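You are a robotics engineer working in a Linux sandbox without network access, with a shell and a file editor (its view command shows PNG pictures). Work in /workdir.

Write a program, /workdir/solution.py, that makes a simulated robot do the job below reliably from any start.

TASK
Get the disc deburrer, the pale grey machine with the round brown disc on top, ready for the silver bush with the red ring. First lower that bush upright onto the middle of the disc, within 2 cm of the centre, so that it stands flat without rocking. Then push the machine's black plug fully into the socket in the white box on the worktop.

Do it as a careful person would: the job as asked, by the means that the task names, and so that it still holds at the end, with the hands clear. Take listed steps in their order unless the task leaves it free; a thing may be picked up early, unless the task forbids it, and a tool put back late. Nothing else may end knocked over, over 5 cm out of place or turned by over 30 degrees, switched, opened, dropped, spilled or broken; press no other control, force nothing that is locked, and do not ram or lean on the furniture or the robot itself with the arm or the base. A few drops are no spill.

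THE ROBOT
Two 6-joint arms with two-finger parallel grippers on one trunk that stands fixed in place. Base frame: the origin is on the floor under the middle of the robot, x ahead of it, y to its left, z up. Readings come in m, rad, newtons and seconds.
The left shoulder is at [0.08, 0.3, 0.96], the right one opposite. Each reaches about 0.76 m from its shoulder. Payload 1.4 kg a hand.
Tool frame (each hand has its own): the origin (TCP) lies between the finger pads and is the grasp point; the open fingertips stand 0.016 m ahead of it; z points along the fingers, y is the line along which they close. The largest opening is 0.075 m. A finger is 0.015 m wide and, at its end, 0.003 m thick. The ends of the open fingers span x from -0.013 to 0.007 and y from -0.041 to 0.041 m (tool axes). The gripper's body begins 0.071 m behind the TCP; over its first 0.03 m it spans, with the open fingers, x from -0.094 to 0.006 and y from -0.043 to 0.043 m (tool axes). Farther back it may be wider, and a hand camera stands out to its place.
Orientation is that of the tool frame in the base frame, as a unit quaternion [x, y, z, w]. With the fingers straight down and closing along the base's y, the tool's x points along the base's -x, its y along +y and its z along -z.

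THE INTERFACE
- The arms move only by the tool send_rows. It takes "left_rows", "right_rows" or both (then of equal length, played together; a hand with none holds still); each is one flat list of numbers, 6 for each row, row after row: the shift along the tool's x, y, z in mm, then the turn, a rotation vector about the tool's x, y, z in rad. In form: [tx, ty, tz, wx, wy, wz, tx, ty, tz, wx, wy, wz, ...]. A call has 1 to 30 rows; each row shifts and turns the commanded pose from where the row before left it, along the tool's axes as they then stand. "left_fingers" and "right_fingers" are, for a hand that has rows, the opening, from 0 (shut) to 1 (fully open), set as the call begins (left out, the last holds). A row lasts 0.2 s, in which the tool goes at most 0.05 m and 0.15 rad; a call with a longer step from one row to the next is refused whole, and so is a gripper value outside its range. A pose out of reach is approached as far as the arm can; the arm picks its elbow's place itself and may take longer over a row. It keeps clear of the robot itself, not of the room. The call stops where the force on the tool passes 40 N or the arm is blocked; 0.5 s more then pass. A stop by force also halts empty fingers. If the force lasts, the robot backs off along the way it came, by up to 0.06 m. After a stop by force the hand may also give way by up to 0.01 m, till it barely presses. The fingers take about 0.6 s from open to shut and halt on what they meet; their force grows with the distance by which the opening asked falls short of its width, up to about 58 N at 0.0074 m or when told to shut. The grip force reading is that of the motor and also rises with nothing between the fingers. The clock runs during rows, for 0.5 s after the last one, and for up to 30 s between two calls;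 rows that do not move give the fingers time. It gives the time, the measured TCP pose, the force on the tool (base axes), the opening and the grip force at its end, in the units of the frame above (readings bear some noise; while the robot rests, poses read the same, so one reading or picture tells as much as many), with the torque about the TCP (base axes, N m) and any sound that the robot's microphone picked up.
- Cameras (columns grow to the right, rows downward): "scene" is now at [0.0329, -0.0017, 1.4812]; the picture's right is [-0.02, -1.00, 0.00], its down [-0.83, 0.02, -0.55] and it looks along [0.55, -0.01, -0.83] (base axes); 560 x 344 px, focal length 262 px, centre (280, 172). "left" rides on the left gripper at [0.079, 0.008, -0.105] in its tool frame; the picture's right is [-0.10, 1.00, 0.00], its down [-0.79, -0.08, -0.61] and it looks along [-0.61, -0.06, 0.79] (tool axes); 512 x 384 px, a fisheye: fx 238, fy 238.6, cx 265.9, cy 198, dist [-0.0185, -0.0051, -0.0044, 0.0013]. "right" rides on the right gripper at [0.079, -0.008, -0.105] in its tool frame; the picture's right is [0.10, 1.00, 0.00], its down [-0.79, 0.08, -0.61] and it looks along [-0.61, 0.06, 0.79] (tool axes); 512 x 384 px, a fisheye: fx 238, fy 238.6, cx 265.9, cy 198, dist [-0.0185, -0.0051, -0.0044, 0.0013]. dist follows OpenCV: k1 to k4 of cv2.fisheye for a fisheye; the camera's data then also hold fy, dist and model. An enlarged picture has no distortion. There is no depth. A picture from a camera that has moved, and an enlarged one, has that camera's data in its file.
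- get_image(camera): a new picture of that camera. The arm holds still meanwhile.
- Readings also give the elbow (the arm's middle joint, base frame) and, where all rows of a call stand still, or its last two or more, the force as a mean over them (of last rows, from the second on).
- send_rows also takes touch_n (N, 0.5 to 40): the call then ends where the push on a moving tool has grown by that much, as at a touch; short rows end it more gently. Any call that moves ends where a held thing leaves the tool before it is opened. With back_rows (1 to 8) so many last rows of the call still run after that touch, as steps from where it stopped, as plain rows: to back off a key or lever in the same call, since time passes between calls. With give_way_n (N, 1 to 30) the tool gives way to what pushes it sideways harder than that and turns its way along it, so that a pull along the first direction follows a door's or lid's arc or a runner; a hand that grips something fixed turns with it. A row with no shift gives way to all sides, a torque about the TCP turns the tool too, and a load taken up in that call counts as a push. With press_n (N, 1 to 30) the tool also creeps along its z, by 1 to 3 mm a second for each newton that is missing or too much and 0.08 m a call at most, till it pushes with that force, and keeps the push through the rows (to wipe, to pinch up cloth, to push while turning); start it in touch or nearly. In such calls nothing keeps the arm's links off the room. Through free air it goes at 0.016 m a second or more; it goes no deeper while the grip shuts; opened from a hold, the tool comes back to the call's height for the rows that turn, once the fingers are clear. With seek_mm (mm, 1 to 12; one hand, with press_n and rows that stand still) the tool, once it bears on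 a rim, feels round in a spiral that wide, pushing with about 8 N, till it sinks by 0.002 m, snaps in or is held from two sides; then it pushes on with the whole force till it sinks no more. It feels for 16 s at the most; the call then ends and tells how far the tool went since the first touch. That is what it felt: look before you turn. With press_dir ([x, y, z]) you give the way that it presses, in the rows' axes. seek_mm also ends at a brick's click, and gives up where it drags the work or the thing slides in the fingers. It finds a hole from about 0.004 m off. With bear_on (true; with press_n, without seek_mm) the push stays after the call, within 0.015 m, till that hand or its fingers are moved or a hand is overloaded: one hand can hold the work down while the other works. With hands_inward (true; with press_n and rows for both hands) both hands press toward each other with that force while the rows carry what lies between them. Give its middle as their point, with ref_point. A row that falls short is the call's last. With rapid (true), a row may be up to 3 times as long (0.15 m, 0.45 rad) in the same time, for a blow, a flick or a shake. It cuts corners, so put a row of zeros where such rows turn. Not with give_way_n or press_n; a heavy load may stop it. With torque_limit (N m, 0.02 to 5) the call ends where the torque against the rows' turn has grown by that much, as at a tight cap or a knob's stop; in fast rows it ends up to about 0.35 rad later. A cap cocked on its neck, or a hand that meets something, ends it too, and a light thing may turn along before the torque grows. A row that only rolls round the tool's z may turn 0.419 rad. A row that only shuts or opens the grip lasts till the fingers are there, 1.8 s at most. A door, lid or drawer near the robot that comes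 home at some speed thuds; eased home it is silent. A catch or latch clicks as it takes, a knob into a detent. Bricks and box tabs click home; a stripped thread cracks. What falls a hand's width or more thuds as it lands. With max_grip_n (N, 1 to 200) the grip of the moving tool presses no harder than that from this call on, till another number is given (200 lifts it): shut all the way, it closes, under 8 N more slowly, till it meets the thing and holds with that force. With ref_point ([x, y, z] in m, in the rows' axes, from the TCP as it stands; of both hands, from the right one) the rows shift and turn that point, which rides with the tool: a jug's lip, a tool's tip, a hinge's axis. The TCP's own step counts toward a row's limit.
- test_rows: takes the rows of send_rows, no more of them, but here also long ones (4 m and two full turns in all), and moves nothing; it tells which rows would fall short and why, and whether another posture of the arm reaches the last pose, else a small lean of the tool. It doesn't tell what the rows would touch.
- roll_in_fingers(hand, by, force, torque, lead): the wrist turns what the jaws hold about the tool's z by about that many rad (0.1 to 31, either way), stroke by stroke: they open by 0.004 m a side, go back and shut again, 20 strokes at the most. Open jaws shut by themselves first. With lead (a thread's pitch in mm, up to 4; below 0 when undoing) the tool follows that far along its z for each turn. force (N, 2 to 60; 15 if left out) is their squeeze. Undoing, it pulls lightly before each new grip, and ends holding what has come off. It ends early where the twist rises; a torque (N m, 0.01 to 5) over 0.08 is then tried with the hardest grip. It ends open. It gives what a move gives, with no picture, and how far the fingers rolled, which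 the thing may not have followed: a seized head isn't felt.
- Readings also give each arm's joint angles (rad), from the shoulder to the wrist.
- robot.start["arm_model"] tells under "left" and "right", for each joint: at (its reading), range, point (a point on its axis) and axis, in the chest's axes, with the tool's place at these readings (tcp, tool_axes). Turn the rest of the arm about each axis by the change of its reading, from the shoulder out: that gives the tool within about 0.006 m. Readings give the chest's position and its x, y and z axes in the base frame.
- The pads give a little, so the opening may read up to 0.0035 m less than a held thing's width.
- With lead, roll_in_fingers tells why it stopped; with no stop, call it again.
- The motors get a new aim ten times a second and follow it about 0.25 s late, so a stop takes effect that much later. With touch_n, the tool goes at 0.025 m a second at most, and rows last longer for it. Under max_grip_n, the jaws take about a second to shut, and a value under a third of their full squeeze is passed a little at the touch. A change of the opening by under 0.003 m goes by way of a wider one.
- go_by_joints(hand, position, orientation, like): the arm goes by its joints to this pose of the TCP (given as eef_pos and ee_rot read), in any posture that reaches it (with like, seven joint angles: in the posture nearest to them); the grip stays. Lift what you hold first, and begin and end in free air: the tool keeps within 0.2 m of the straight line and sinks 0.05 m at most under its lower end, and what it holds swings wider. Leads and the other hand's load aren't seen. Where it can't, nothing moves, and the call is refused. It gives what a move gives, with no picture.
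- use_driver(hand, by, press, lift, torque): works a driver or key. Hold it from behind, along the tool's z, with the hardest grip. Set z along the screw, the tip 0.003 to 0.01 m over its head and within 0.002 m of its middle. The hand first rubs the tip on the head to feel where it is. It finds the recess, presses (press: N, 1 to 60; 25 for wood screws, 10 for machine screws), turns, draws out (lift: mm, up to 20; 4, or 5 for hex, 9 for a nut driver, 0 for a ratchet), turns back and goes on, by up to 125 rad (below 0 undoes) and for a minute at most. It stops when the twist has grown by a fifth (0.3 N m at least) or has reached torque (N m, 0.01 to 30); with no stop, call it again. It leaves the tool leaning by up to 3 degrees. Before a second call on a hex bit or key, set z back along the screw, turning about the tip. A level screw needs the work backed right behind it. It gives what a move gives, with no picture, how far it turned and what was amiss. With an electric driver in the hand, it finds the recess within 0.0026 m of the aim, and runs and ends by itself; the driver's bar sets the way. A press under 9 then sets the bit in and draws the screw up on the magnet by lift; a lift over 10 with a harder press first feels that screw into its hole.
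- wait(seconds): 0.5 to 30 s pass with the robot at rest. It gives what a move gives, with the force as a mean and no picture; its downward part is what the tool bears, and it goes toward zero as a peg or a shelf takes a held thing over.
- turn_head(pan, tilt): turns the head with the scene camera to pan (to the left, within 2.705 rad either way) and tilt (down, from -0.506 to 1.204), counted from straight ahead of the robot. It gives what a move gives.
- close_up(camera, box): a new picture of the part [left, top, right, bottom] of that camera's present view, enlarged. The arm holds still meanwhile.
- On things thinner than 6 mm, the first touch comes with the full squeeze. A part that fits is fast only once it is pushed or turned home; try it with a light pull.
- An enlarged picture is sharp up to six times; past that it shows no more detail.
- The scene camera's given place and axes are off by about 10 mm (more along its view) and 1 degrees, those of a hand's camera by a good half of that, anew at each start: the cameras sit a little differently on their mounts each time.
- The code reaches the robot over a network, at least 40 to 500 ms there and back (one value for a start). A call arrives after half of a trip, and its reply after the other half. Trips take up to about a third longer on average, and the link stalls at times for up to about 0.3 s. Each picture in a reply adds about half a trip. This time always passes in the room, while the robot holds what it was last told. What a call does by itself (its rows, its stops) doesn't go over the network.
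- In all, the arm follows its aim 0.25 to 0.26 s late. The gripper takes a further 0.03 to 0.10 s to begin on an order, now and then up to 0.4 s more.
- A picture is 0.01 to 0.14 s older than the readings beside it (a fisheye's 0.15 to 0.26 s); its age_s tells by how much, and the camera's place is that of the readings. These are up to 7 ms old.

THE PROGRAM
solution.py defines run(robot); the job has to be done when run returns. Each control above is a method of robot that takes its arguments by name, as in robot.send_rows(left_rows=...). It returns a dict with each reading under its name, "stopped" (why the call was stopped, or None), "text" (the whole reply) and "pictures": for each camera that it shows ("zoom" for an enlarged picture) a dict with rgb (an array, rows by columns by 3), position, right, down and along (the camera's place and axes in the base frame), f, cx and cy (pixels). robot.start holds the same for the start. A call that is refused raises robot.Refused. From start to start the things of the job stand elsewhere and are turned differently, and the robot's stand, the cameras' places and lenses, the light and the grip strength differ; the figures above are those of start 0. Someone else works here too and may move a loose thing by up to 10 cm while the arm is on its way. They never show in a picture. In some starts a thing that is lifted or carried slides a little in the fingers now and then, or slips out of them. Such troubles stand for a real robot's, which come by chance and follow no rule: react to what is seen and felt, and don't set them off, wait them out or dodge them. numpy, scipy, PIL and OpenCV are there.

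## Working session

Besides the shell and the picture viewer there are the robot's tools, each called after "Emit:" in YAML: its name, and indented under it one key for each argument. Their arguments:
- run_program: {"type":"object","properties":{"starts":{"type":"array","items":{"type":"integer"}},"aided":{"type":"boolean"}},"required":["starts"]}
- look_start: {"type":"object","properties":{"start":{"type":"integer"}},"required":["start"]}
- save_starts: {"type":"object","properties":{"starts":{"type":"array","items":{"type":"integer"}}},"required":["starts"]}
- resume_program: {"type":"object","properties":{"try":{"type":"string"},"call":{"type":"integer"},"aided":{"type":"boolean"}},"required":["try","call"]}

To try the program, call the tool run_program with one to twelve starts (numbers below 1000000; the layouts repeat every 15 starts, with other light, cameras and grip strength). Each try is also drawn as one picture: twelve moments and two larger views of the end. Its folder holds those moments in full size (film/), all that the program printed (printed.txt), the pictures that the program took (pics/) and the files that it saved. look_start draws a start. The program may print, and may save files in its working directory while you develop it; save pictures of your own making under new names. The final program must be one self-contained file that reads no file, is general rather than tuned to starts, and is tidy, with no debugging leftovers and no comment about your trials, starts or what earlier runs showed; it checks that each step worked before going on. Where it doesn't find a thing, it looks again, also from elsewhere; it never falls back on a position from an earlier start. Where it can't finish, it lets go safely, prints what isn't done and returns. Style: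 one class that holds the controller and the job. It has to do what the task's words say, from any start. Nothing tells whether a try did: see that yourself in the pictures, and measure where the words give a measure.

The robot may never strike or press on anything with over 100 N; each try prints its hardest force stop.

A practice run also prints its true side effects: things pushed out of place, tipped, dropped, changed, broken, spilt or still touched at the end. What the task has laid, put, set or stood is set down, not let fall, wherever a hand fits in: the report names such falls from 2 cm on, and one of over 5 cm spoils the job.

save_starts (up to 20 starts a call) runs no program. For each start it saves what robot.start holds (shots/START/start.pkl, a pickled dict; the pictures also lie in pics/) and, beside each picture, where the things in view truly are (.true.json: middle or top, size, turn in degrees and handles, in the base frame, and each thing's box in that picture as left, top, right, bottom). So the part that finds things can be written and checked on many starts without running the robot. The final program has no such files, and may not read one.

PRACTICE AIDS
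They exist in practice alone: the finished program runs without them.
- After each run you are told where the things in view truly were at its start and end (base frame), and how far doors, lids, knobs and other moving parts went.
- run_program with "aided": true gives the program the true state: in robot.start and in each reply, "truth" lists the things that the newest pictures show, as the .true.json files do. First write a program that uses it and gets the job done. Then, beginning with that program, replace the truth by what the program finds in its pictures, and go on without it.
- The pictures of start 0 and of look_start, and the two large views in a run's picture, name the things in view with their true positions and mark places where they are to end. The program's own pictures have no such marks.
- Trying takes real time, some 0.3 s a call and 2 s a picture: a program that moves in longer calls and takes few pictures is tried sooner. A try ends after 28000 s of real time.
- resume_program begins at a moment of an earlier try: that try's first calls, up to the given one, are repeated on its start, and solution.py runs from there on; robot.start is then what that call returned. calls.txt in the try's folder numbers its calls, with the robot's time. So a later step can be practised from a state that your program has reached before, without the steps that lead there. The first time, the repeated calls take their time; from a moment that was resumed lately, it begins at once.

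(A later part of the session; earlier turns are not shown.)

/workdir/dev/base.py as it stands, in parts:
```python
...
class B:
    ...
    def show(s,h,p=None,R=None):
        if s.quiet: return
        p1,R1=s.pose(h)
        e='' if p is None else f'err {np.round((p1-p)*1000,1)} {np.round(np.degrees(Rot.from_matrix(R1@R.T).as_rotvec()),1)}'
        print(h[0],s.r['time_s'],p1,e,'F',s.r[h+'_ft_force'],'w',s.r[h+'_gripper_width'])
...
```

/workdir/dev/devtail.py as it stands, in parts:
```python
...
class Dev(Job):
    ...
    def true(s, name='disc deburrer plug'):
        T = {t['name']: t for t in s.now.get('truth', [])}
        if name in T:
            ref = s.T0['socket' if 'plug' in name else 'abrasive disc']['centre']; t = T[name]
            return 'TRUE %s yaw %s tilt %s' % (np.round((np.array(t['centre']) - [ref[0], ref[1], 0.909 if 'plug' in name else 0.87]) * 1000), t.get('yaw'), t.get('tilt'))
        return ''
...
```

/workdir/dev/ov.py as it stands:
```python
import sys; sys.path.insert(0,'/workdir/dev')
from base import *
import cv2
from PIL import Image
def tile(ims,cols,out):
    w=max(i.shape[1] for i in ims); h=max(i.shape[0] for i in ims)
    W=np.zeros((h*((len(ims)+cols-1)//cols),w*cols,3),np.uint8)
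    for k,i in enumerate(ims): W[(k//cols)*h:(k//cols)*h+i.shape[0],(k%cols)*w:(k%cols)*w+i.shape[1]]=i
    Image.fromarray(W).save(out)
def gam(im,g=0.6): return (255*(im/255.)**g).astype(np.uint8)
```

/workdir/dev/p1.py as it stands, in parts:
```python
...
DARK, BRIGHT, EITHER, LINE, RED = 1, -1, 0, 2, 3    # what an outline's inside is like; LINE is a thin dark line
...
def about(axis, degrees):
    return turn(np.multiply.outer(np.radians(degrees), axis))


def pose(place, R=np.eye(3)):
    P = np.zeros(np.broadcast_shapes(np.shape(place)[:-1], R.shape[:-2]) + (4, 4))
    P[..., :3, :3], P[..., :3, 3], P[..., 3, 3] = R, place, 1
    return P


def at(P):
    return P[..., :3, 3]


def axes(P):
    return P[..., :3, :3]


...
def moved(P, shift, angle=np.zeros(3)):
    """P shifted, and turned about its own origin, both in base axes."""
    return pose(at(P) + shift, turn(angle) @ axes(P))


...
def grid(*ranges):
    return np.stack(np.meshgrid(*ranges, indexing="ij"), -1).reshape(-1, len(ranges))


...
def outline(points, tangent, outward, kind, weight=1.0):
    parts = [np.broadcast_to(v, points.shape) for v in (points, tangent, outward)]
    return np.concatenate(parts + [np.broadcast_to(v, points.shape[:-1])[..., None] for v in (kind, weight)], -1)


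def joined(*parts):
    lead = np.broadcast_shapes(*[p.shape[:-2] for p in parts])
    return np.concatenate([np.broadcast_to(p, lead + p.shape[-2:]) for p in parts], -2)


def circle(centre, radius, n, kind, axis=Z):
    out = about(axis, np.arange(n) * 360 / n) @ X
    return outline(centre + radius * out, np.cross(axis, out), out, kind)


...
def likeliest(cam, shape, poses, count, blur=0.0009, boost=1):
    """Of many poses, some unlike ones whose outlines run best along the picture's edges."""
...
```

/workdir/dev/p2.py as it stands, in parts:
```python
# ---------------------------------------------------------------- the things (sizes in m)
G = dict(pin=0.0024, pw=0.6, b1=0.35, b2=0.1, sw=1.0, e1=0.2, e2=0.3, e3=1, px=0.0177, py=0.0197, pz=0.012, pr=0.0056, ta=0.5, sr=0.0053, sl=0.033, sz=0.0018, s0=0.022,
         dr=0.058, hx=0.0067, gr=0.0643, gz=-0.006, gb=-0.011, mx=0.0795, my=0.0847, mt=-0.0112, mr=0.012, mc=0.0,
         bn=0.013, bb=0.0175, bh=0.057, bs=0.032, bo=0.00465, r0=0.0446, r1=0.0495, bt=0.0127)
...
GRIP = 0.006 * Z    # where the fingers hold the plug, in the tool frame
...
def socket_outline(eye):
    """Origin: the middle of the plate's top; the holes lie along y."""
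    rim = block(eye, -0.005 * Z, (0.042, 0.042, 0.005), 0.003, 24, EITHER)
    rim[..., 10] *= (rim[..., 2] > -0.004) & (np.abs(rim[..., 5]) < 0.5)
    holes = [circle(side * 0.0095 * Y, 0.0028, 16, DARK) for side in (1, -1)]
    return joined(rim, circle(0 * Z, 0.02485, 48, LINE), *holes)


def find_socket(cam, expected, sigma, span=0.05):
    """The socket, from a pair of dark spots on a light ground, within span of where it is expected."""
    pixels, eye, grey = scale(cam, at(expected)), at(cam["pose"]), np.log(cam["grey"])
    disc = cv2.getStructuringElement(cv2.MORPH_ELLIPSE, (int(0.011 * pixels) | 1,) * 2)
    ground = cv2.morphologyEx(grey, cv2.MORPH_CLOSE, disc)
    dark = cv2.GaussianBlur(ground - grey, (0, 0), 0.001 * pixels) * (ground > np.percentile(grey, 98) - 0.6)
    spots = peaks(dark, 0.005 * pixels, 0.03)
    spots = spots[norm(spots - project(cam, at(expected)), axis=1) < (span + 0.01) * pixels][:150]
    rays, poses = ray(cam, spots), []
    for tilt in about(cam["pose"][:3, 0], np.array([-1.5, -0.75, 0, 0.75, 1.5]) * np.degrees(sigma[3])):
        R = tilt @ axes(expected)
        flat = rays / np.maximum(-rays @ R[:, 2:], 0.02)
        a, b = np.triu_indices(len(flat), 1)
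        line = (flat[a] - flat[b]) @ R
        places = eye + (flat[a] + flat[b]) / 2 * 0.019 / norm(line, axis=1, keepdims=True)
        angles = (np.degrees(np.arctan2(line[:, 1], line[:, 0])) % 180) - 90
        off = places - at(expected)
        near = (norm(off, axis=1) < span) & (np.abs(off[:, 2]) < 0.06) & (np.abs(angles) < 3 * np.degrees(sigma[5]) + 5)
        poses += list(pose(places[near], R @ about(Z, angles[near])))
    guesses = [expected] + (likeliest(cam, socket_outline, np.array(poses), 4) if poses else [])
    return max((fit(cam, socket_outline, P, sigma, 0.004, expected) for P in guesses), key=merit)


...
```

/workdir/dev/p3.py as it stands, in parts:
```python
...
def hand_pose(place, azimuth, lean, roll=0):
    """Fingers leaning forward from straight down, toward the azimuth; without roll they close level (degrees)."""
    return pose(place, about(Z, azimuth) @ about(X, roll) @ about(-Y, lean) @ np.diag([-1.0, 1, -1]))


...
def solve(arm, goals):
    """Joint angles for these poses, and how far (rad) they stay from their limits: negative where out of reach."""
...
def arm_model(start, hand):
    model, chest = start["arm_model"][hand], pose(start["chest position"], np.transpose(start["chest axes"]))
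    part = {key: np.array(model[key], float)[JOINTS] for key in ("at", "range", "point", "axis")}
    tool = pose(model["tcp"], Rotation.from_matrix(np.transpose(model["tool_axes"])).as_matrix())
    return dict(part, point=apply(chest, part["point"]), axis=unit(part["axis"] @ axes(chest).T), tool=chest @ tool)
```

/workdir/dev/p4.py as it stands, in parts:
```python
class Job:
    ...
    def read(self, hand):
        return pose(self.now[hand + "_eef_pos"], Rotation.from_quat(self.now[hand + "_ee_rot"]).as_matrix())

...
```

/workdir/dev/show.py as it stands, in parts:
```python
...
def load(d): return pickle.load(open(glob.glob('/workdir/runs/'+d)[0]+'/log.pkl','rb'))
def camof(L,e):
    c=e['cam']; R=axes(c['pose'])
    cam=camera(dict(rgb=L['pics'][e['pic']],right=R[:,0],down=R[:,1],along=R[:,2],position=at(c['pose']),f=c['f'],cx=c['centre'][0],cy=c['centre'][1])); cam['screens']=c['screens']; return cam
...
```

```bash
cd /workdir/dev; python3 - <<'E'
s=open('p2.py').read()
s=s.replace('''    holes = [circle(side * 0.0095 * Y, 0.0028, 16, DARK) for side in (1, -1)]
    return joined(rim, circle(0 * Z, 0.02485, 48, LINE), *holes)
''','''    holes = [circle(side * 0.0095 * Y, 0.0028, 16, DARK) for side in (1, -1)]
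    seams = [outline(out * 0.042 + np.linspace(-0.034, 0.034, 16)[:, None] * along + G['seam'] * Z + 0 * eye[..., None, :], along,
                     -Z, LINE, (eye @ out - 0.042 > 0.6 * eye[..., 2])[..., None]) for out, along in ((-X, Y), (Y, X), (-Y, X))]
    return joined(rim, circle(0 * Z, 0.02485, 48, LINE), *holes, *seams)
''')
s=s.replace('''    guesses = [expected] + (likeliest(cam, socket_outline, np.array(poses), 4) if poses else [])
''','''    offsets = np.arange(-0.012, 0.013, 0.001)
    guesses = likeliest(cam, socket_outline, moved(expected, grid(offsets, offsets) @ cam["pose"][:3, :2].T), 2)
    guesses += likeliest(cam, socket_outline, np.array(poses), 4) if poses else []
''')
s=s.replace("G = dict(","G = dict(seam=-0.0085, ")
open('p2.py','w').write(s)
E
cat > t_sock3.py <<'E'
exec(open('/workdir/dev/show.py').read().split("if __name__")[0])
for d in sys.argv[1:]:
    L=load(d); out=[]
    for e in L['log']:
        if e['fn']=='find_socket':
            cam=camof(L,e); t=time.time(); f=find_socket(cam,*e['args'],**e['kw']); o=e['out']
            out.append('%.2f>%.2f %s'%(o['score'],f['score'],np.round(1000*(at(f['pose'])-at(o['pose']))@axes(cam['pose']),1) if o['score'] and f['score'] else ''))
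    print(d,' | '.join(out), time.time()-t)
E
OMP_NUM_THREADS=1 python3 t_sock3.py 023_start12 022_start12 022_start25
```

```text
023_start12 0.84>0.83 [-0.  -0.   0.2] | 0.70>0.70 [-0.   0.   0.2] | 0.72>0.74 [-0.   0.   0.3] | 0.46>0.54 [  1.6  -6.1 -11.8] | 0.70>0.74 [0.2 0.2 1.7] 0.1820371150970459
022_start12 0.56>0.54 [ 1.3 -0.   5.1] | 0.87>0.83 [-0.1  0.  -0.5] | 0.59>0.64 [ 0.2  0.1 -0.5] | 0.70>0.71 [-0.1  0.  -0.1] | 0.86>0.85 [ 0.3 -0.1  0.3] | 0.87>0.87 [0. 0. 0.] | 0.82>0.83 [-0. -0.  0.] | 0.70>0.72 [-0.   0.  -0.2] | 0.50>0.55 [ 0.  -0.  -0.1] | 0.78>0.79 [ 0. -0.  0.] | 0.68>0.68 [-0.  0. -0.] | 0.66>0.67 [-0.  -0.   0.2] | 0.70>0.71 [-0.  -0.   0.2] | 0.67>0.69 [ 0.  -0.   0.2] | 0.65>0.67 [-0.  -0.   0.2] | 0.65>0.67 [ 0.  -0.   0.2] | 0.54>0.57 [0.  0.  0.2] | 0.44>0.47 [-0.   0.   0.3] | 0.44>0.47 [-0.   0.   0.3] | 0.39>0.43 [ 0.1 -0.2  0.7] 0.2032780647277832
022_start25 0.64>0.63 [0.5 0.  2.4] | 0.85>0.82 [-0.3 -0.  -1.4] | 0.74>0.75 [ 0.1  0.  -0.1] | 0.86>0.79 [ 0. -0.  0.] | 0.68>0.70 [-0.  -0.   0.1] | 0.71>0.72 [-0.  -0.   0.1] | 0.65>0.67 [-0.  -0.   0.1] | 0.69>0.70 [-0.  -0.   0.2] | 0.66>0.68 [ 0.  -0.   0.2] | 0.61>0.63 [-0.  -0.   0.2] | 0.52>0.56 [-0.   0.   0.2] | 0.68>0.69 [-0.  -0.   0.1] | 0.77>0.77 [-0. -0.  0.] | 0.79>0.79 [ 0.  -0.1  0.2] | 0.28>0.33 [-0.8 -1.9  4.5] | 0.28>0.35 [-1.1 -2.   6.3] | 0.23>0.51 [ 1.4 -6.  -2.6] | 0.60>0.53 [ 0.2  1.1 -2.8] | 0.76>0.76 [ 0.  0. -0.] | 0.76>0.78 [ 0.  0. -0.] | 0.69>0.71 [ 0.1  0.1 -0.5] | 0.64>0.67 [ 0.2  0.1 -0.7] | 0.73>0.75 [-0.   0.  -0.1] | 0.65>0.67 [ 0.1  0.1 -0.8] | 0.73>0.75 [ 0.   0.  -0.1] | 0.60>0.63 [ 0.1  0.  -0.6] | 0.78>0.79 [ 0.   0.  -0.2] | 0.79>0.80 [ 0.  -0.   0.1] | 0.74>0.76 [ 0.   0.1 -0.2] | 0.72>0.73 [ 0.  -0.1  0.2] | 0.58>0.60 [ 0.3  0.3 -1.3] | 0.59>0.61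 [ 0.7  0.5 -1.7] | 0.76>0.71 [ 0.   0.2 -0.3] | 0.63>0.63 [-0. -0. -0.] | 0.70>0.72 [-0.  -0.   0.1] | 0.69>0.71 [-0.  -0.   0.1] | 0.50>0.53 [-0.   0.   0.2] | 0.53>0.56 [ 0.  -0.   0.2] | 0.68>0.69 [-0.   0.2 -0.4] | 0.53>0.56 [ 0.3  0.3 -1.3] | 0.38>0.41 [ 0.1  1.4 -5.1] | 0.30>0.34 [-0.8 -0.4  1.2] | 0.29>0.40 [-0.9 -1.1 -2.4] | 0.31>0.46 [ 0.5 -9.8 -3.2] | 0.59>0.59 [ 0.1  0.4 -1.1] 0.19654369354248047
```

```bash
cd /workdir; for s in 6 25; do echo == $s; grep -E "plan|width|put|aimed|open|SEND|plug (lifted|hover|head|left)" runs/022_start$s/lines.txt | cut -c1-130 | head -42; done
```

```text
== 6
 11  14.3 plug head 0.75 0.89 w34 [ 93.6   8.7 -17.9] yaw 152 tilt 3 TRUE [ 95.   7. -18.] yaw 154.0 tilt 5
 12  14.3 plug head2 0.70 0.88 w29 [ 93.9   8.3 -18.7] yaw 152 tilt 3 TRUE [ 95.   7. -18.] yaw 154.0 tilt 5
 12  14.3 plan A e 63 55 50 0 cost 0.10 future 0.19 strain 0.43 next 0
 16  24.5 plug hover 0.51 0.72 w7 [107.6  29.7 -17.5] yaw 149 tilt 6 TRUE [ 95.   7. -18.] yaw 154.0 tilt 5
 17  30.4 open TRUE [ 95.   7. -18.] yaw 154.0 tilt 5
 20  32.0 plug left 0.67 0.77 w17 [ 94.4   7.  -17.5] yaw 154 tilt 4 TRUE [ 95.   7. -18.] yaw 154.0 tilt 5
 20  32.0 plan A e 64 60 55 0 cost 0.03 future 0.19 strain 0.50 next 0
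 23  38.8 plug hover 0.56 0.76 w9 [ 95.   13.  -17.9] yaw 163 tilt 17 TRUE [ 95.   7. -18.] yaw 154.0 tilt 5
 23  38.8 plan A e 72 60 55 0 cost 0.30 future 0.21 strain 0.58 next 0
 26  44.5 plug hover 0.70 0.69 w14 [ 93.8   6.2 -17.9] yaw 154 tilt 1 TRUE [ 95.   7. -18.] yaw 154.0 tilt 5
 26  44.5 plan A e 64 55 50 0 cost 0.13 future 0.19 strain 0.41 next 0
 32  54.8 plug hover 0.74 0.72 w19 [ 93.7   6.4 -18. ] yaw 154 tilt 1 TRUE [ 95.   7. -18.] yaw 154.0 tilt 5
 37  66.4 width 0.0355 TRUE [ 95.   7. -18.] yaw 147.0 tilt 4
 39  68.7 plug lifted 0.72 0.90 w19 [85.3  4.5  9.6] yaw 148 tilt 11 TRUE [84.  3. 14.] yaw 146.0 tilt 3
 39  68.7 put 0
 51  90.4 aimed [-3.6  1.3  1.7] TRUE [-4.  1. 28.] yaw 87.0 tilt 18
 58 102.3 aimed [-15.4   0.3   0.7] TRUE [-15.   0.  27.] yaw 87.0 tilt 17
 65 114.1 aimed [-24.5  -1.    2.3] TRUE [-25.  -1.  26.] yaw 88.0 tilt 16
 71 127.7 open TRUE [ -6. -27.  23.] yaw 85.0 tilt 43
 74 129.1 plug left 0.43 0.94 w-0 [-64.8  11.6 -19.2] yaw 100 tilt 30 TRUE [ -6. -27.  23.] yaw 85.0 tilt 43
 77 136.2 plug head 0.37 0.65 w0 [36.4 30.8 20.9] yaw 91 tilt 5 TRUE [ -6. -27.  23.] yaw 85.0 tilt 43
 77 136.2 plug head 0.76 0.90 w25 [ -6.6 -26.4  23.5] yaw 86 tilt 43 TRUE [ -6. -27.  23.] yaw 85.0 tilt 43
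 78 136.2 plug head2 0.69 0.95 w27 [ -5.  -27.1  21.7] yaw 86 tilt 43 TRUE [ -6. -27.  23.] yaw 85.0 tilt 43
 78 136.2 plan A e 4 -5 60 30 cost 0.20 future 0.12 strain 0.07 next 0
 82 151.8 plug hover 0.83 0.86 w25 [ -6.8 -27.7  22.8] yaw 85 tilt 43 TRUE [ -6. -27.  23.] yaw 85.0 tilt 43
 86 161.3 width 0.0353 TRUE [ -5. -27.  23.] yaw 83.0 tilt 33
 88 163.0 plug lifted 0.75 0.62 w18 [ -9.2 -29.4  23.5] yaw 84 tilt 33 TRUE [-11. -27.  23.] yaw 83.0 tilt 34
 88 163.0 put 0
 96 175.9 aimed [-0.1  0.1  5.3] TRUE [ 0.  1. 27.] yaw 89.0 tilt 2
102 190.4 open TRUE [-13.  -9.  23.] yaw 87.0 tilt 9
105 192.6 plug left 0.77 0.90 w23 [-13.2  -8.6  21.3] yaw 90 tilt 8 TRUE [-13.  -9.  23.] yaw 87.0 tilt 9
105 192.6 plan A e 0 0 65 0 cost 0.11 future 0.15 strain 0.01 next 0
109 199.7 plug hover 0.79 0.76 w20 [-12.4  -8.6  21.8] yaw 90 tilt 9 TRUE [-13.  -9.  23.] yaw 87.0 tilt 9
114 210.6 width 0.0353 TRUE [-12. -10.  22.] yaw 88.0 tilt 2
116 212.3 plug lifted 0.77 0.85 w24 [-17.3 -10.5  22.9] yaw 90 tilt 3 TRUE [-18. -10.  23.] yaw 89.0 tilt 4
116 212.3 put 0
129 233.0 aimed [-1.6 -0.3  0.8] TRUE [-1.  0. 22.] yaw 88.0 tilt 6
146 259.8 aimed [-0.8 -0.2 -0.3] TRUE [-1.  0. 21.] yaw 90.0 tilt 2
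152 271.9 open TRUE [-13.  -1.  22.] yaw 84.0 tilt 3
155 273.8 plug left 0.66 0.90 w17 [-1.8  0.3 17.9] yaw 91 tilt 1 TRUE [-13.  -1.  22.] yaw 84.0 tilt 3
155 273.8 plan A e 1 0 35 0 cost 0.00 future 0.21 strain 0.04 next 0
159 282.1 plug hover 0.84 0.88 w30 [-12.9  -1.8  20.7] yaw 86 tilt 2 TRUE [-13.  -1.  22.] yaw 84.0 tilt 3
== 25
 11  12.2 plug head 0.83 0.85 w39 [ 90.7 -34.2 -16.7] yaw 115 tilt 5 TRUE [ 92. -35. -18.] yaw 114.0 tilt 2
 12  12.2 plug head2 0.75 0.87 w34 [ 89.9 -34.2 -16.3] yaw 115 tilt 5 TRUE [ 92. -35. -18.] yaw 114.0 tilt 2
 12  12.2 plan A e 25 25 35 0 cost 0.01 future 0.21 strain 0.06 next 0
 17  22.1 plug hover 0.71 0.74 w18 [ 90.1 -37.4 -17. ] yaw 112 tilt 1 TRUE [ 92. -35. -18.] yaw 114.0 tilt 2
 24  34.2 width 0.0355 TRUE [ 91. -34. -17.] yaw 113.0 tilt 2
 26  36.4 plug lifted 0.77 0.87 w24 [ 80.8 -36.   17.7] yaw 116 tilt 2 TRUE [ 80. -34.  18.] yaw 114.0 tilt 1
 26  36.4 put 0
 36  53.4 aimed [-0.2  0.7  4.1] TRUE [ 1.  1. 25.] yaw 94.0 tilt 2
 46  64.9 aimed [ 1.6 -0.7  2.8] TRUE [ 3. -1. 24.] yaw 89.0 tilt 1
 63  87.9 aimed [-1.6  0.3  1.8] TRUE [-1.  2. 24.] yaw 90.0 tilt 1
 69  97.1 open TRUE [ 38. -21.  21.] yaw 89.0 tilt 14
 72  98.7 plug left 0.68 0.59 w8 [ 27.2 -19.6  23. ] yaw 90 tilt 33 TRUE [ 38. -21.  21.] yaw 89.0 tilt 14
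 72  98.7 plan A e 0 0 40 0 cost 0.00 future 0.13 strain 0.02 next 0
 76 104.6 plug hover 0.74 0.93 w22 [ 39.6 -21.4  19. ] yaw 88 tilt 13 TRUE [ 38. -21.  21.] yaw 89.0 tilt 14
 76 104.6 plan A e -1 0 60 0 cost 0.00 future 0.13 strain 0.02 next 0
 79 109.0 plug hover 0.77 0.95 w24 [ 39.  -21.1  19.8] yaw 88 tilt 15 TRUE [ 38. -21.  21.] yaw 89.0 tilt 14
 86 120.2 width 0.0354 TRUE [ 38. -20.  21.] yaw 89.0 tilt 14
 88 121.7 plug lifted 0.80 0.58 w19 [ 34.8 -21.6  22. ] yaw 89 tilt 13 TRUE [ 35. -20.  23.] yaw 89.0 tilt 15
 88 121.7 put 0
 97 133.1 aimed [-0.1 -0.4  5.1] TRUE [ 1.  1. 27.] yaw 91.0 tilt 2
103 145.9 open TRUE [ 36. -24.  21.] yaw 92.0 tilt 13
106 147.4 plug left 0.70 0.85 w20 [ 33.2 -24.   20.8] yaw 91 tilt 4 TRUE [ 36. -24.  21.] yaw 92.0 tilt 13
106 147.4 plan A e 1 0 30 0 cost 0.00 future 0.21 strain 0.04 next 0
110 154.6 plug hover 0.79 0.91 w26 [ 35.2 -23.9  20.2] yaw 92 tilt 13 TRUE [ 36. -24.  21.] yaw 92.0 tilt 13
116 165.3 width 0.0354 TRUE [ 35. -24.  21.] yaw 91.0 tilt 14
118 166.9 plug lifted 0.70 0.84 w20 [ 39.  -24.4  25.2] yaw 92 tilt 11 TRUE [ 33. -24.  29.] yaw 91.0 tilt 14
118 166.9 put 0
130 185.4 aimed [-0.1 -0.9  2.5] TRUE [ 1. -2. 27.] yaw 103.0 tilt 9
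144 205.5 aimed [1.1 0.2 0.5] TRUE [ 2.  0. 24.] yaw 90.0 tilt 7
156 222.3 aimed [-2.  -0.2 -0.1] TRUE [-1. -2. 25.] yaw 90.0 tilt 4
162 232.1 open TRUE [ 20. -10.  21.] yaw 80.0 tilt 6
165 233.7 plug left 0.73 0.76 w18 [19.9 -9.6 20.2] yaw 83 tilt 6 TRUE [ 20. -10.  21.] yaw 80.0 tilt 6
165 233.7 plan A e -7 -5 60 0 cost 0.01 future 0.15 strain 0.04 next 0
170 241.2 plug hover 0.60 0.90 w13 [17.7 -6.1 19.8] yaw 95 tilt 12 TRUE [ 20. -10.  21.] yaw 80.0 tilt 6
170 241.2 plan A e 6 5 65 0 cost 0.03 future 0.13 strain 0.02 next 0
173 245.9 plug hover 0.74 0.75 w18 [19.5 -9.9 21.1] yaw 79 tilt 5 TRUE [ 20. -10.  21.] yaw 80.0 tilt 6
173 245.9 plan A e -11 -10 55 0 cost 0.00 future 0.17 strain 0.03 next 0
177 252.0 plug hover 0.78 0.77 w23 [ 20.2 -10.   20.3] yaw 81 tilt 6 TRUE [ 20. -10.  21.] yaw 80.0 tilt 6
182 261.3 width 0.0352 TRUE [20. -9. 21.] yaw 80.0 tilt 6
184 262.9 plug lifted 0.66 0.86 w19 [ 23.1 -12.1  25.3] yaw 68 tilt 6 TRUE [16. -9. 25.] yaw 80.0 tilt 8
184 262.9 put 0
193 279.6 open TRUE [ 8.  1. 22.] yaw 79.0 tilt 2
```

```bash
cd /workdir; awk '$1>=37 && $1<=58' runs/022_start6/lines.txt | cut -c1-170; cd dev;  OMP_NUM_THREADS=1 python3 - <<'E'
exec(open('/workdir/dev/show.py').read().split("if __name__")[0])
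L=load('022_start6')
print([(e['pic'],e['tag'],round(e['t'])) for e in L['log'] if e['fn']!='find_socket'][:16])
E
```

```text
 37  66.4 width 0.0355 TRUE [ 95.   7. -18.] yaw 147.0 tilt 4
 39  68.7 plug lifted 0.72 0.90 w19 [85.3  4.5  9.6] yaw 148 tilt 11 TRUE [84.  3. 14.] yaw 146.0 tilt 3
 39  68.7 held [ 4.3 -0.7 14.5] axis [998.  -63.3  -1. ] 0.0355
 39  68.7 put 0
 43  81.8 settle right True 3 [-0.6  0.4 -2.4 -0.   0.5  0. ] lead [ 7.7 -5.6 32.2  0.2 -5.  -2.1]
 44  81.8 bearings right True 0.70 1.00 [-2.6  0.6  2.3  0.1 -0.7  0.4]
 45  81.8 plug over 0.70 0.92 w21 [-1.5  2.  26.3] yaw 93 tilt 6 TRUE [-3.  2. 32.] yaw 89.0 tilt 12
 45  81.8 held [ 5.1  0.4 18.1] axis [ 994.9 -100.3   13.8] 0.0355
 49  90.4 settle right False 4 [-1.6  0.2 -2.  -0.4 -0.   0.1] lead [10.6 -9.5 38.6  0.8 -5.6 -3.4]
 50  90.4 bearings right True 0.59 1.00 [ 0.   0.5 -0.3  0.  -0.1  0. ]
 51  90.4 plug aim 0.67 0.85 w19 [-3.8  0.6 22.6] yaw 77 tilt 2 TRUE [-4.  1. 28.] yaw 87.0 tilt 18
 51  90.4 held [ 6.1 -0.1 16.1] axis [989.7 141.3 -24.4] 0.0355
 51  90.4 settle right False 0 [ -4.1   2.6  -0.4   1.9  -0.5 -13.8] lead [10.6 -9.5 38.6  0.8 -5.6 -3.4]
 51  90.4 aimed [-3.6  1.3  1.7] TRUE [-4.  1. 28.] yaw 87.0 tilt 18
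 54  98.0 bearings right False 0.47 1.00 [0. 0. 0. 0. 0. 0.]
 55  98.0 plug pushed 0.78 0.92 w22 [-10.7  -2.8  12.4] yaw 91 tilt 2 TRUE [-12.  -2.  21.] yaw 87.0 tilt 16
 55  98.0 held [ 5.1  0.3 18.1] axis [995.5 -93.7   9.8] 0.0355
 55  98.0 pushed [-11.5  -2.8  -8.5] TRUE [-12.  -2.  21.] yaw 87.0 tilt 16
 56 102.3 settle right False 0 [-14.1  -1.3  -3.2   0.4   1.3   0.1] lead [  8.9 -13.5  40.    0.4  -6.   -4. ]
 57 102.3 bearings right True 0.57 1.00 [-0.2  0.3  0.   0.  -0.1  0. ]
 58 102.3 plug aim 0.67 0.85 w19 [-15.5  -0.6  21.6] yaw 78 tilt 2 TRUE [-15.   0.  27.] yaw 87.0 tilt 17
 58 102.3 held [ 6.2 -0.1 15.5] axis [990.7 133.2 -26.3] 0.0355
 58 102.3 settle right False 0 [-17.5   0.9  -1.3   2.4   0.1 -12.9] lead [  8.9 -13.5  40.    0.4  -6.   -4. ]
 58 102.3 aimed [-15.4   0.3   0.7] TRUE [-15.   0.  27.] yaw 87.0 tilt 17
[(2, '', 1), (4, 'head', 14), (5, 'head2', 14), (7, 'hover', 24), (9, 'left', 32), (11, 'hover', 39), (13, 'hover', 44), (15, 'hover', 55), (16, 'at', 64), (17, 'lifted', 69), (19, 'over', 82), (21, 'aim', 90), (23, 'pushed', 98), (25, 'aim', 102), (27, 'pushed', 110), (29, 'aim', 114)]
```

```bash
cd /workdir/dev; OMP_NUM_THREADS=1 python3 show.py 420 '022_start6@5,15,17,18,19,21'
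```

```text
(no output)
```

View /workdir/dev/t.png

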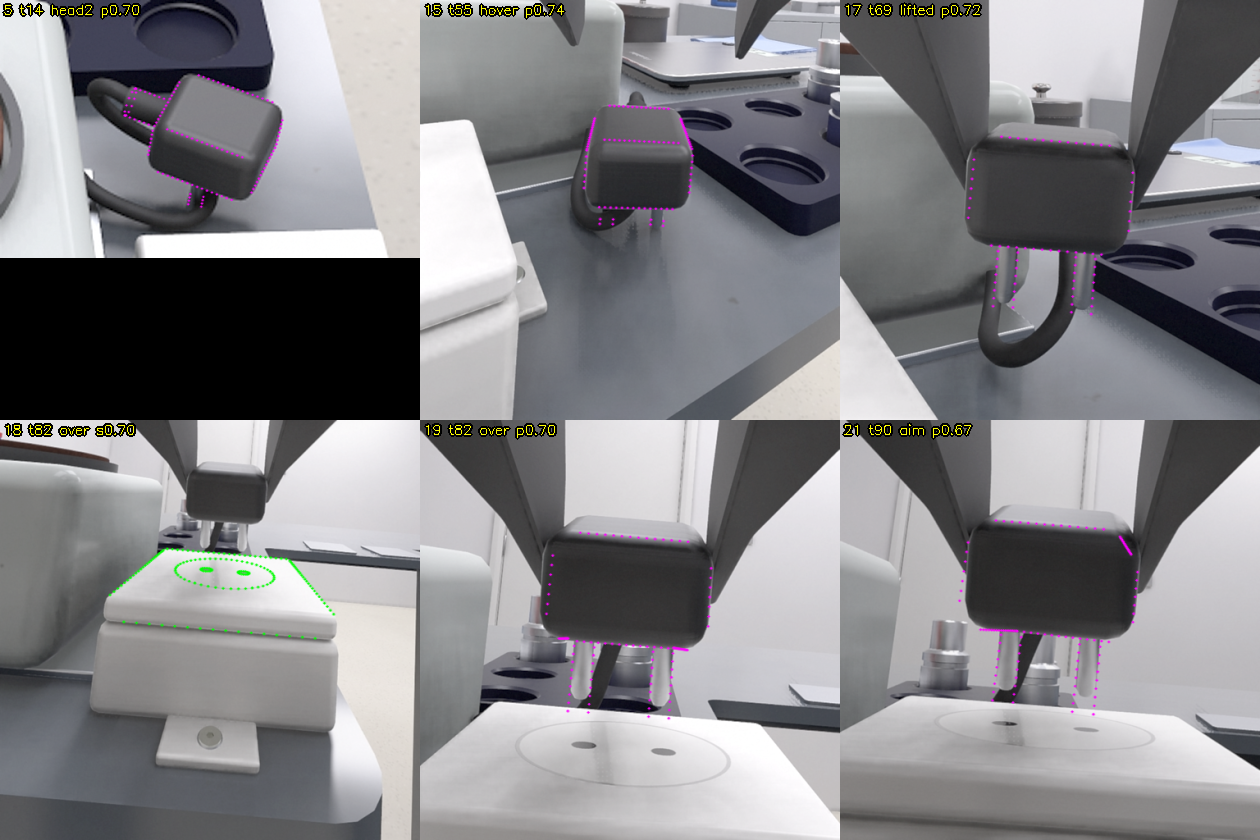

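```bash
cd /workdir/dev; cat data.py | head -20; cat > t_lay.py <<'E'
exec(open('/workdir/dev/dv.py').read())
import json,glob
st=pickle.load(open('/workdir/shots/0/start.pkl','rb')); arm=arm_model(st,'right')
ex=[-91,-99,-55,-65,-1,141,64,-78,137,-117,24,122,6,-87,-167]
def minlean(p,az):
    le=np.arange(0,80,2.5); s=solve(arm,hand_pose(p,az,le)@pose(-GRIP))[1]; ok=le[s>0.08]
    return (ok.min(),ok.max()) if len(ok) else None
for k in range(15):
    T={}
    for f in glob.glob('/workdir/shots/%d/pics/*.true.json'%k):
        J=json.load(open(f)); J=J if isinstance(J,list) else J.get('things',J)
        for t in J: T[t['name']]=t
    s=np.array(T['socket']['centre']); s[2]=0.909; p=np.array(T['disc deburrer plug']['centre'])+[0,0,0.0103]
    stub=p+0.033*about(Z,ex[k])@X; root=s+[0.098,0.06,-0.019]
    b=np.array(T['red-ringed short bush']['centre'])-T['abrasive disc']['centre']
    print(k,'sock',s[0],'plug',np.round(1000*(p-s)[:2]),'e',ex[k],'cord %.0f'%(1000*norm(stub-root)),'lean',minlean(p,0),minlean(p,40),'high',minlean(p+0.075*Z,0),'seat',minlean(s+0.035*Z,0),minlean(s+0.035*Z,45),minlean(s+0.035*Z,80),'bush',np.round(1000*b[:2]))
E
OMP_NUM_THREADS=1 python3 t_lay.py | sed 's/np.float64//g'
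```

```text
import sys; sys.path.insert(0,'/workdir/dev')
import pickle, json, glob, numpy as np
from ov import tile, gam
np.set_printoptions(precision=2,suppress=True,linewidth=170)
def truth(s):
    return {t['name']:t for t in json.load(open(f'/workdir/shots/{s%15}/pics/000_scene.true.json'))['things']}
def pics(tags,run='012'):
    for d in sorted(glob.glob(f'/workdir/runs/{run}_start*')):
        s=int(d.split('start')[-1])
        for p in pickle.load(open(d+'/log.pkl','rb')):
            if p['tag'] in tags: yield s,p,truth(s)
0 sock 0.557 plug [75. 30.] e -91 cord 68 lean ((35.0), (77.5)) ((35.0), (77.5)) high ((42.5), (77.5)) seat ((20.0), (77.5)) ((22.5), (77.5)) ((32.5), (77.5)) bush [-85. 123.]
1 sock 0.607 plug [ 73. -13.] e -99 cord 110 lean ((42.5), (77.5)) ((45.0), (77.5)) high ((50.0), (77.5)) seat ((32.5), (77.5)) ((32.5), (77.5)) ((60.0), (77.5)) bush [-86. 149.]
2 sock 0.557 plug [109.   7.] e -55 cord 86 lean ((40.0), (77.5)) ((42.5), (77.5)) high ((47.5), (77.5)) seat ((20.0), (77.5)) ((22.5), (77.5)) ((32.5), (77.5)) bush [-39. 120.]
3 sock 0.557 plug [94. 12.] e -65 cord 79 lean ((42.5), (77.5)) ((42.5), (77.5)) high ((50.0), (77.5)) seat ((25.0), (77.5)) ((25.0), (77.5)) ((37.5), (77.5)) bush [-82. 157.]
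4 sock 0.557 plug [89.  9.] e -1 cord 58 lean ((40.0), (77.5)) ((40.0), (77.5)) high ((47.5), (77.5)) seat ((25.0), (77.5)) ((25.0), (77.5)) ((37.5), (77.5)) bush [-82. 147.]
5 sock 0.607 plug [ 81. -19.] e 141 cord 73 lean ((45.0), (77.5)) ((47.5), (77.5)) high ((50.0), (77.5)) seat ((32.5), (77.5)) ((32.5), (77.5)) ((60.0), (77.5)) bush [-86. 119.]
6 sock 0.557 plug [95.  7.] e 64 cord 28 lean ((37.5), (77.5)) ((40.0), (77.5)) high ((45.0), (77.5)) seat ((20.0), (77.5)) ((22.5), (77.5)) ((32.5), (77.5)) bush [-20. 139.]
7 sock 0.557 plug [ 72. -16.] e -78 cord 111 lean ((30.0), (77.5)) ((32.5), (77.5)) high ((37.5), (77.5)) seat ((20.0), (77.5)) ((22.5), (77.5)) ((32.5), (77.5)) bush [-41. 136.]
8 sock 0.507 plug [85. -5.] e 137 cord 58 lean ((25.0), (77.5)) ((25.0), (77.5)) high ((32.5), (77.5)) seat ((12.5), (77.5)) ((12.5), (77.5)) ((15.0), (77.5)) bush [-62. 130.]
9 sock 0.557 plug [103.   2.] e -117 cord 89 lean ((35.0), (77.5)) ((40.0), (77.5)) high ((42.5), (77.5)) seat ((17.5), (77.5)) ((17.5), (77.5)) ((42.5), (75.0)) bush [-56. 129.]
10 sock 0.507 plug [ 92. -35.] e 24 cord 86 lean ((22.5), (77.5)) ((22.5), (77.5)) high ((30.0), (77.5)) seat ((10.0), (77.5)) ((10.0), (77.5)) ((12.5), (77.5)) bush [-23. 127.]
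11 sock 0.557 plug [109.  26.] e 122 cord 14 lean ((42.5), (77.5)) ((42.5), (77.5)) high ((47.5), (77.5)) seat ((20.0), (77.5)) ((22.5), (77.5)) ((32.5), (77.5)) bush [-86. 219.]
12 sock 0.557 plug [114.  11.] e 6 cord 68 lean ((42.5), (77.5)) ((45.0), (77.5)) high ((47.5), (77.5)) seat ((20.0), (77.5)) ((22.5), (77.5)) ((32.5), (77.5)) bush [-73. 120.]
13 sock 0.607 plug [106.  -4.] e -87 cord 98 lean ((47.5), (77.5)) ((52.5), (77.5)) high ((55.0), (77.5)) seat ((27.5), (77.5)) ((32.5), (77.5)) ((67.5), (77.5)) bush [-79. 148.]
14 sock 0.507 plug [ 87. -32.] e -167 cord 109 lean ((22.5), (77.5)) ((25.0), (77.5)) high ((30.0), (77.5)) seat ((12.5), (77.5)) ((12.5), (77.5)) ((15.0), (77.5)) bush [-47. 163.]
```

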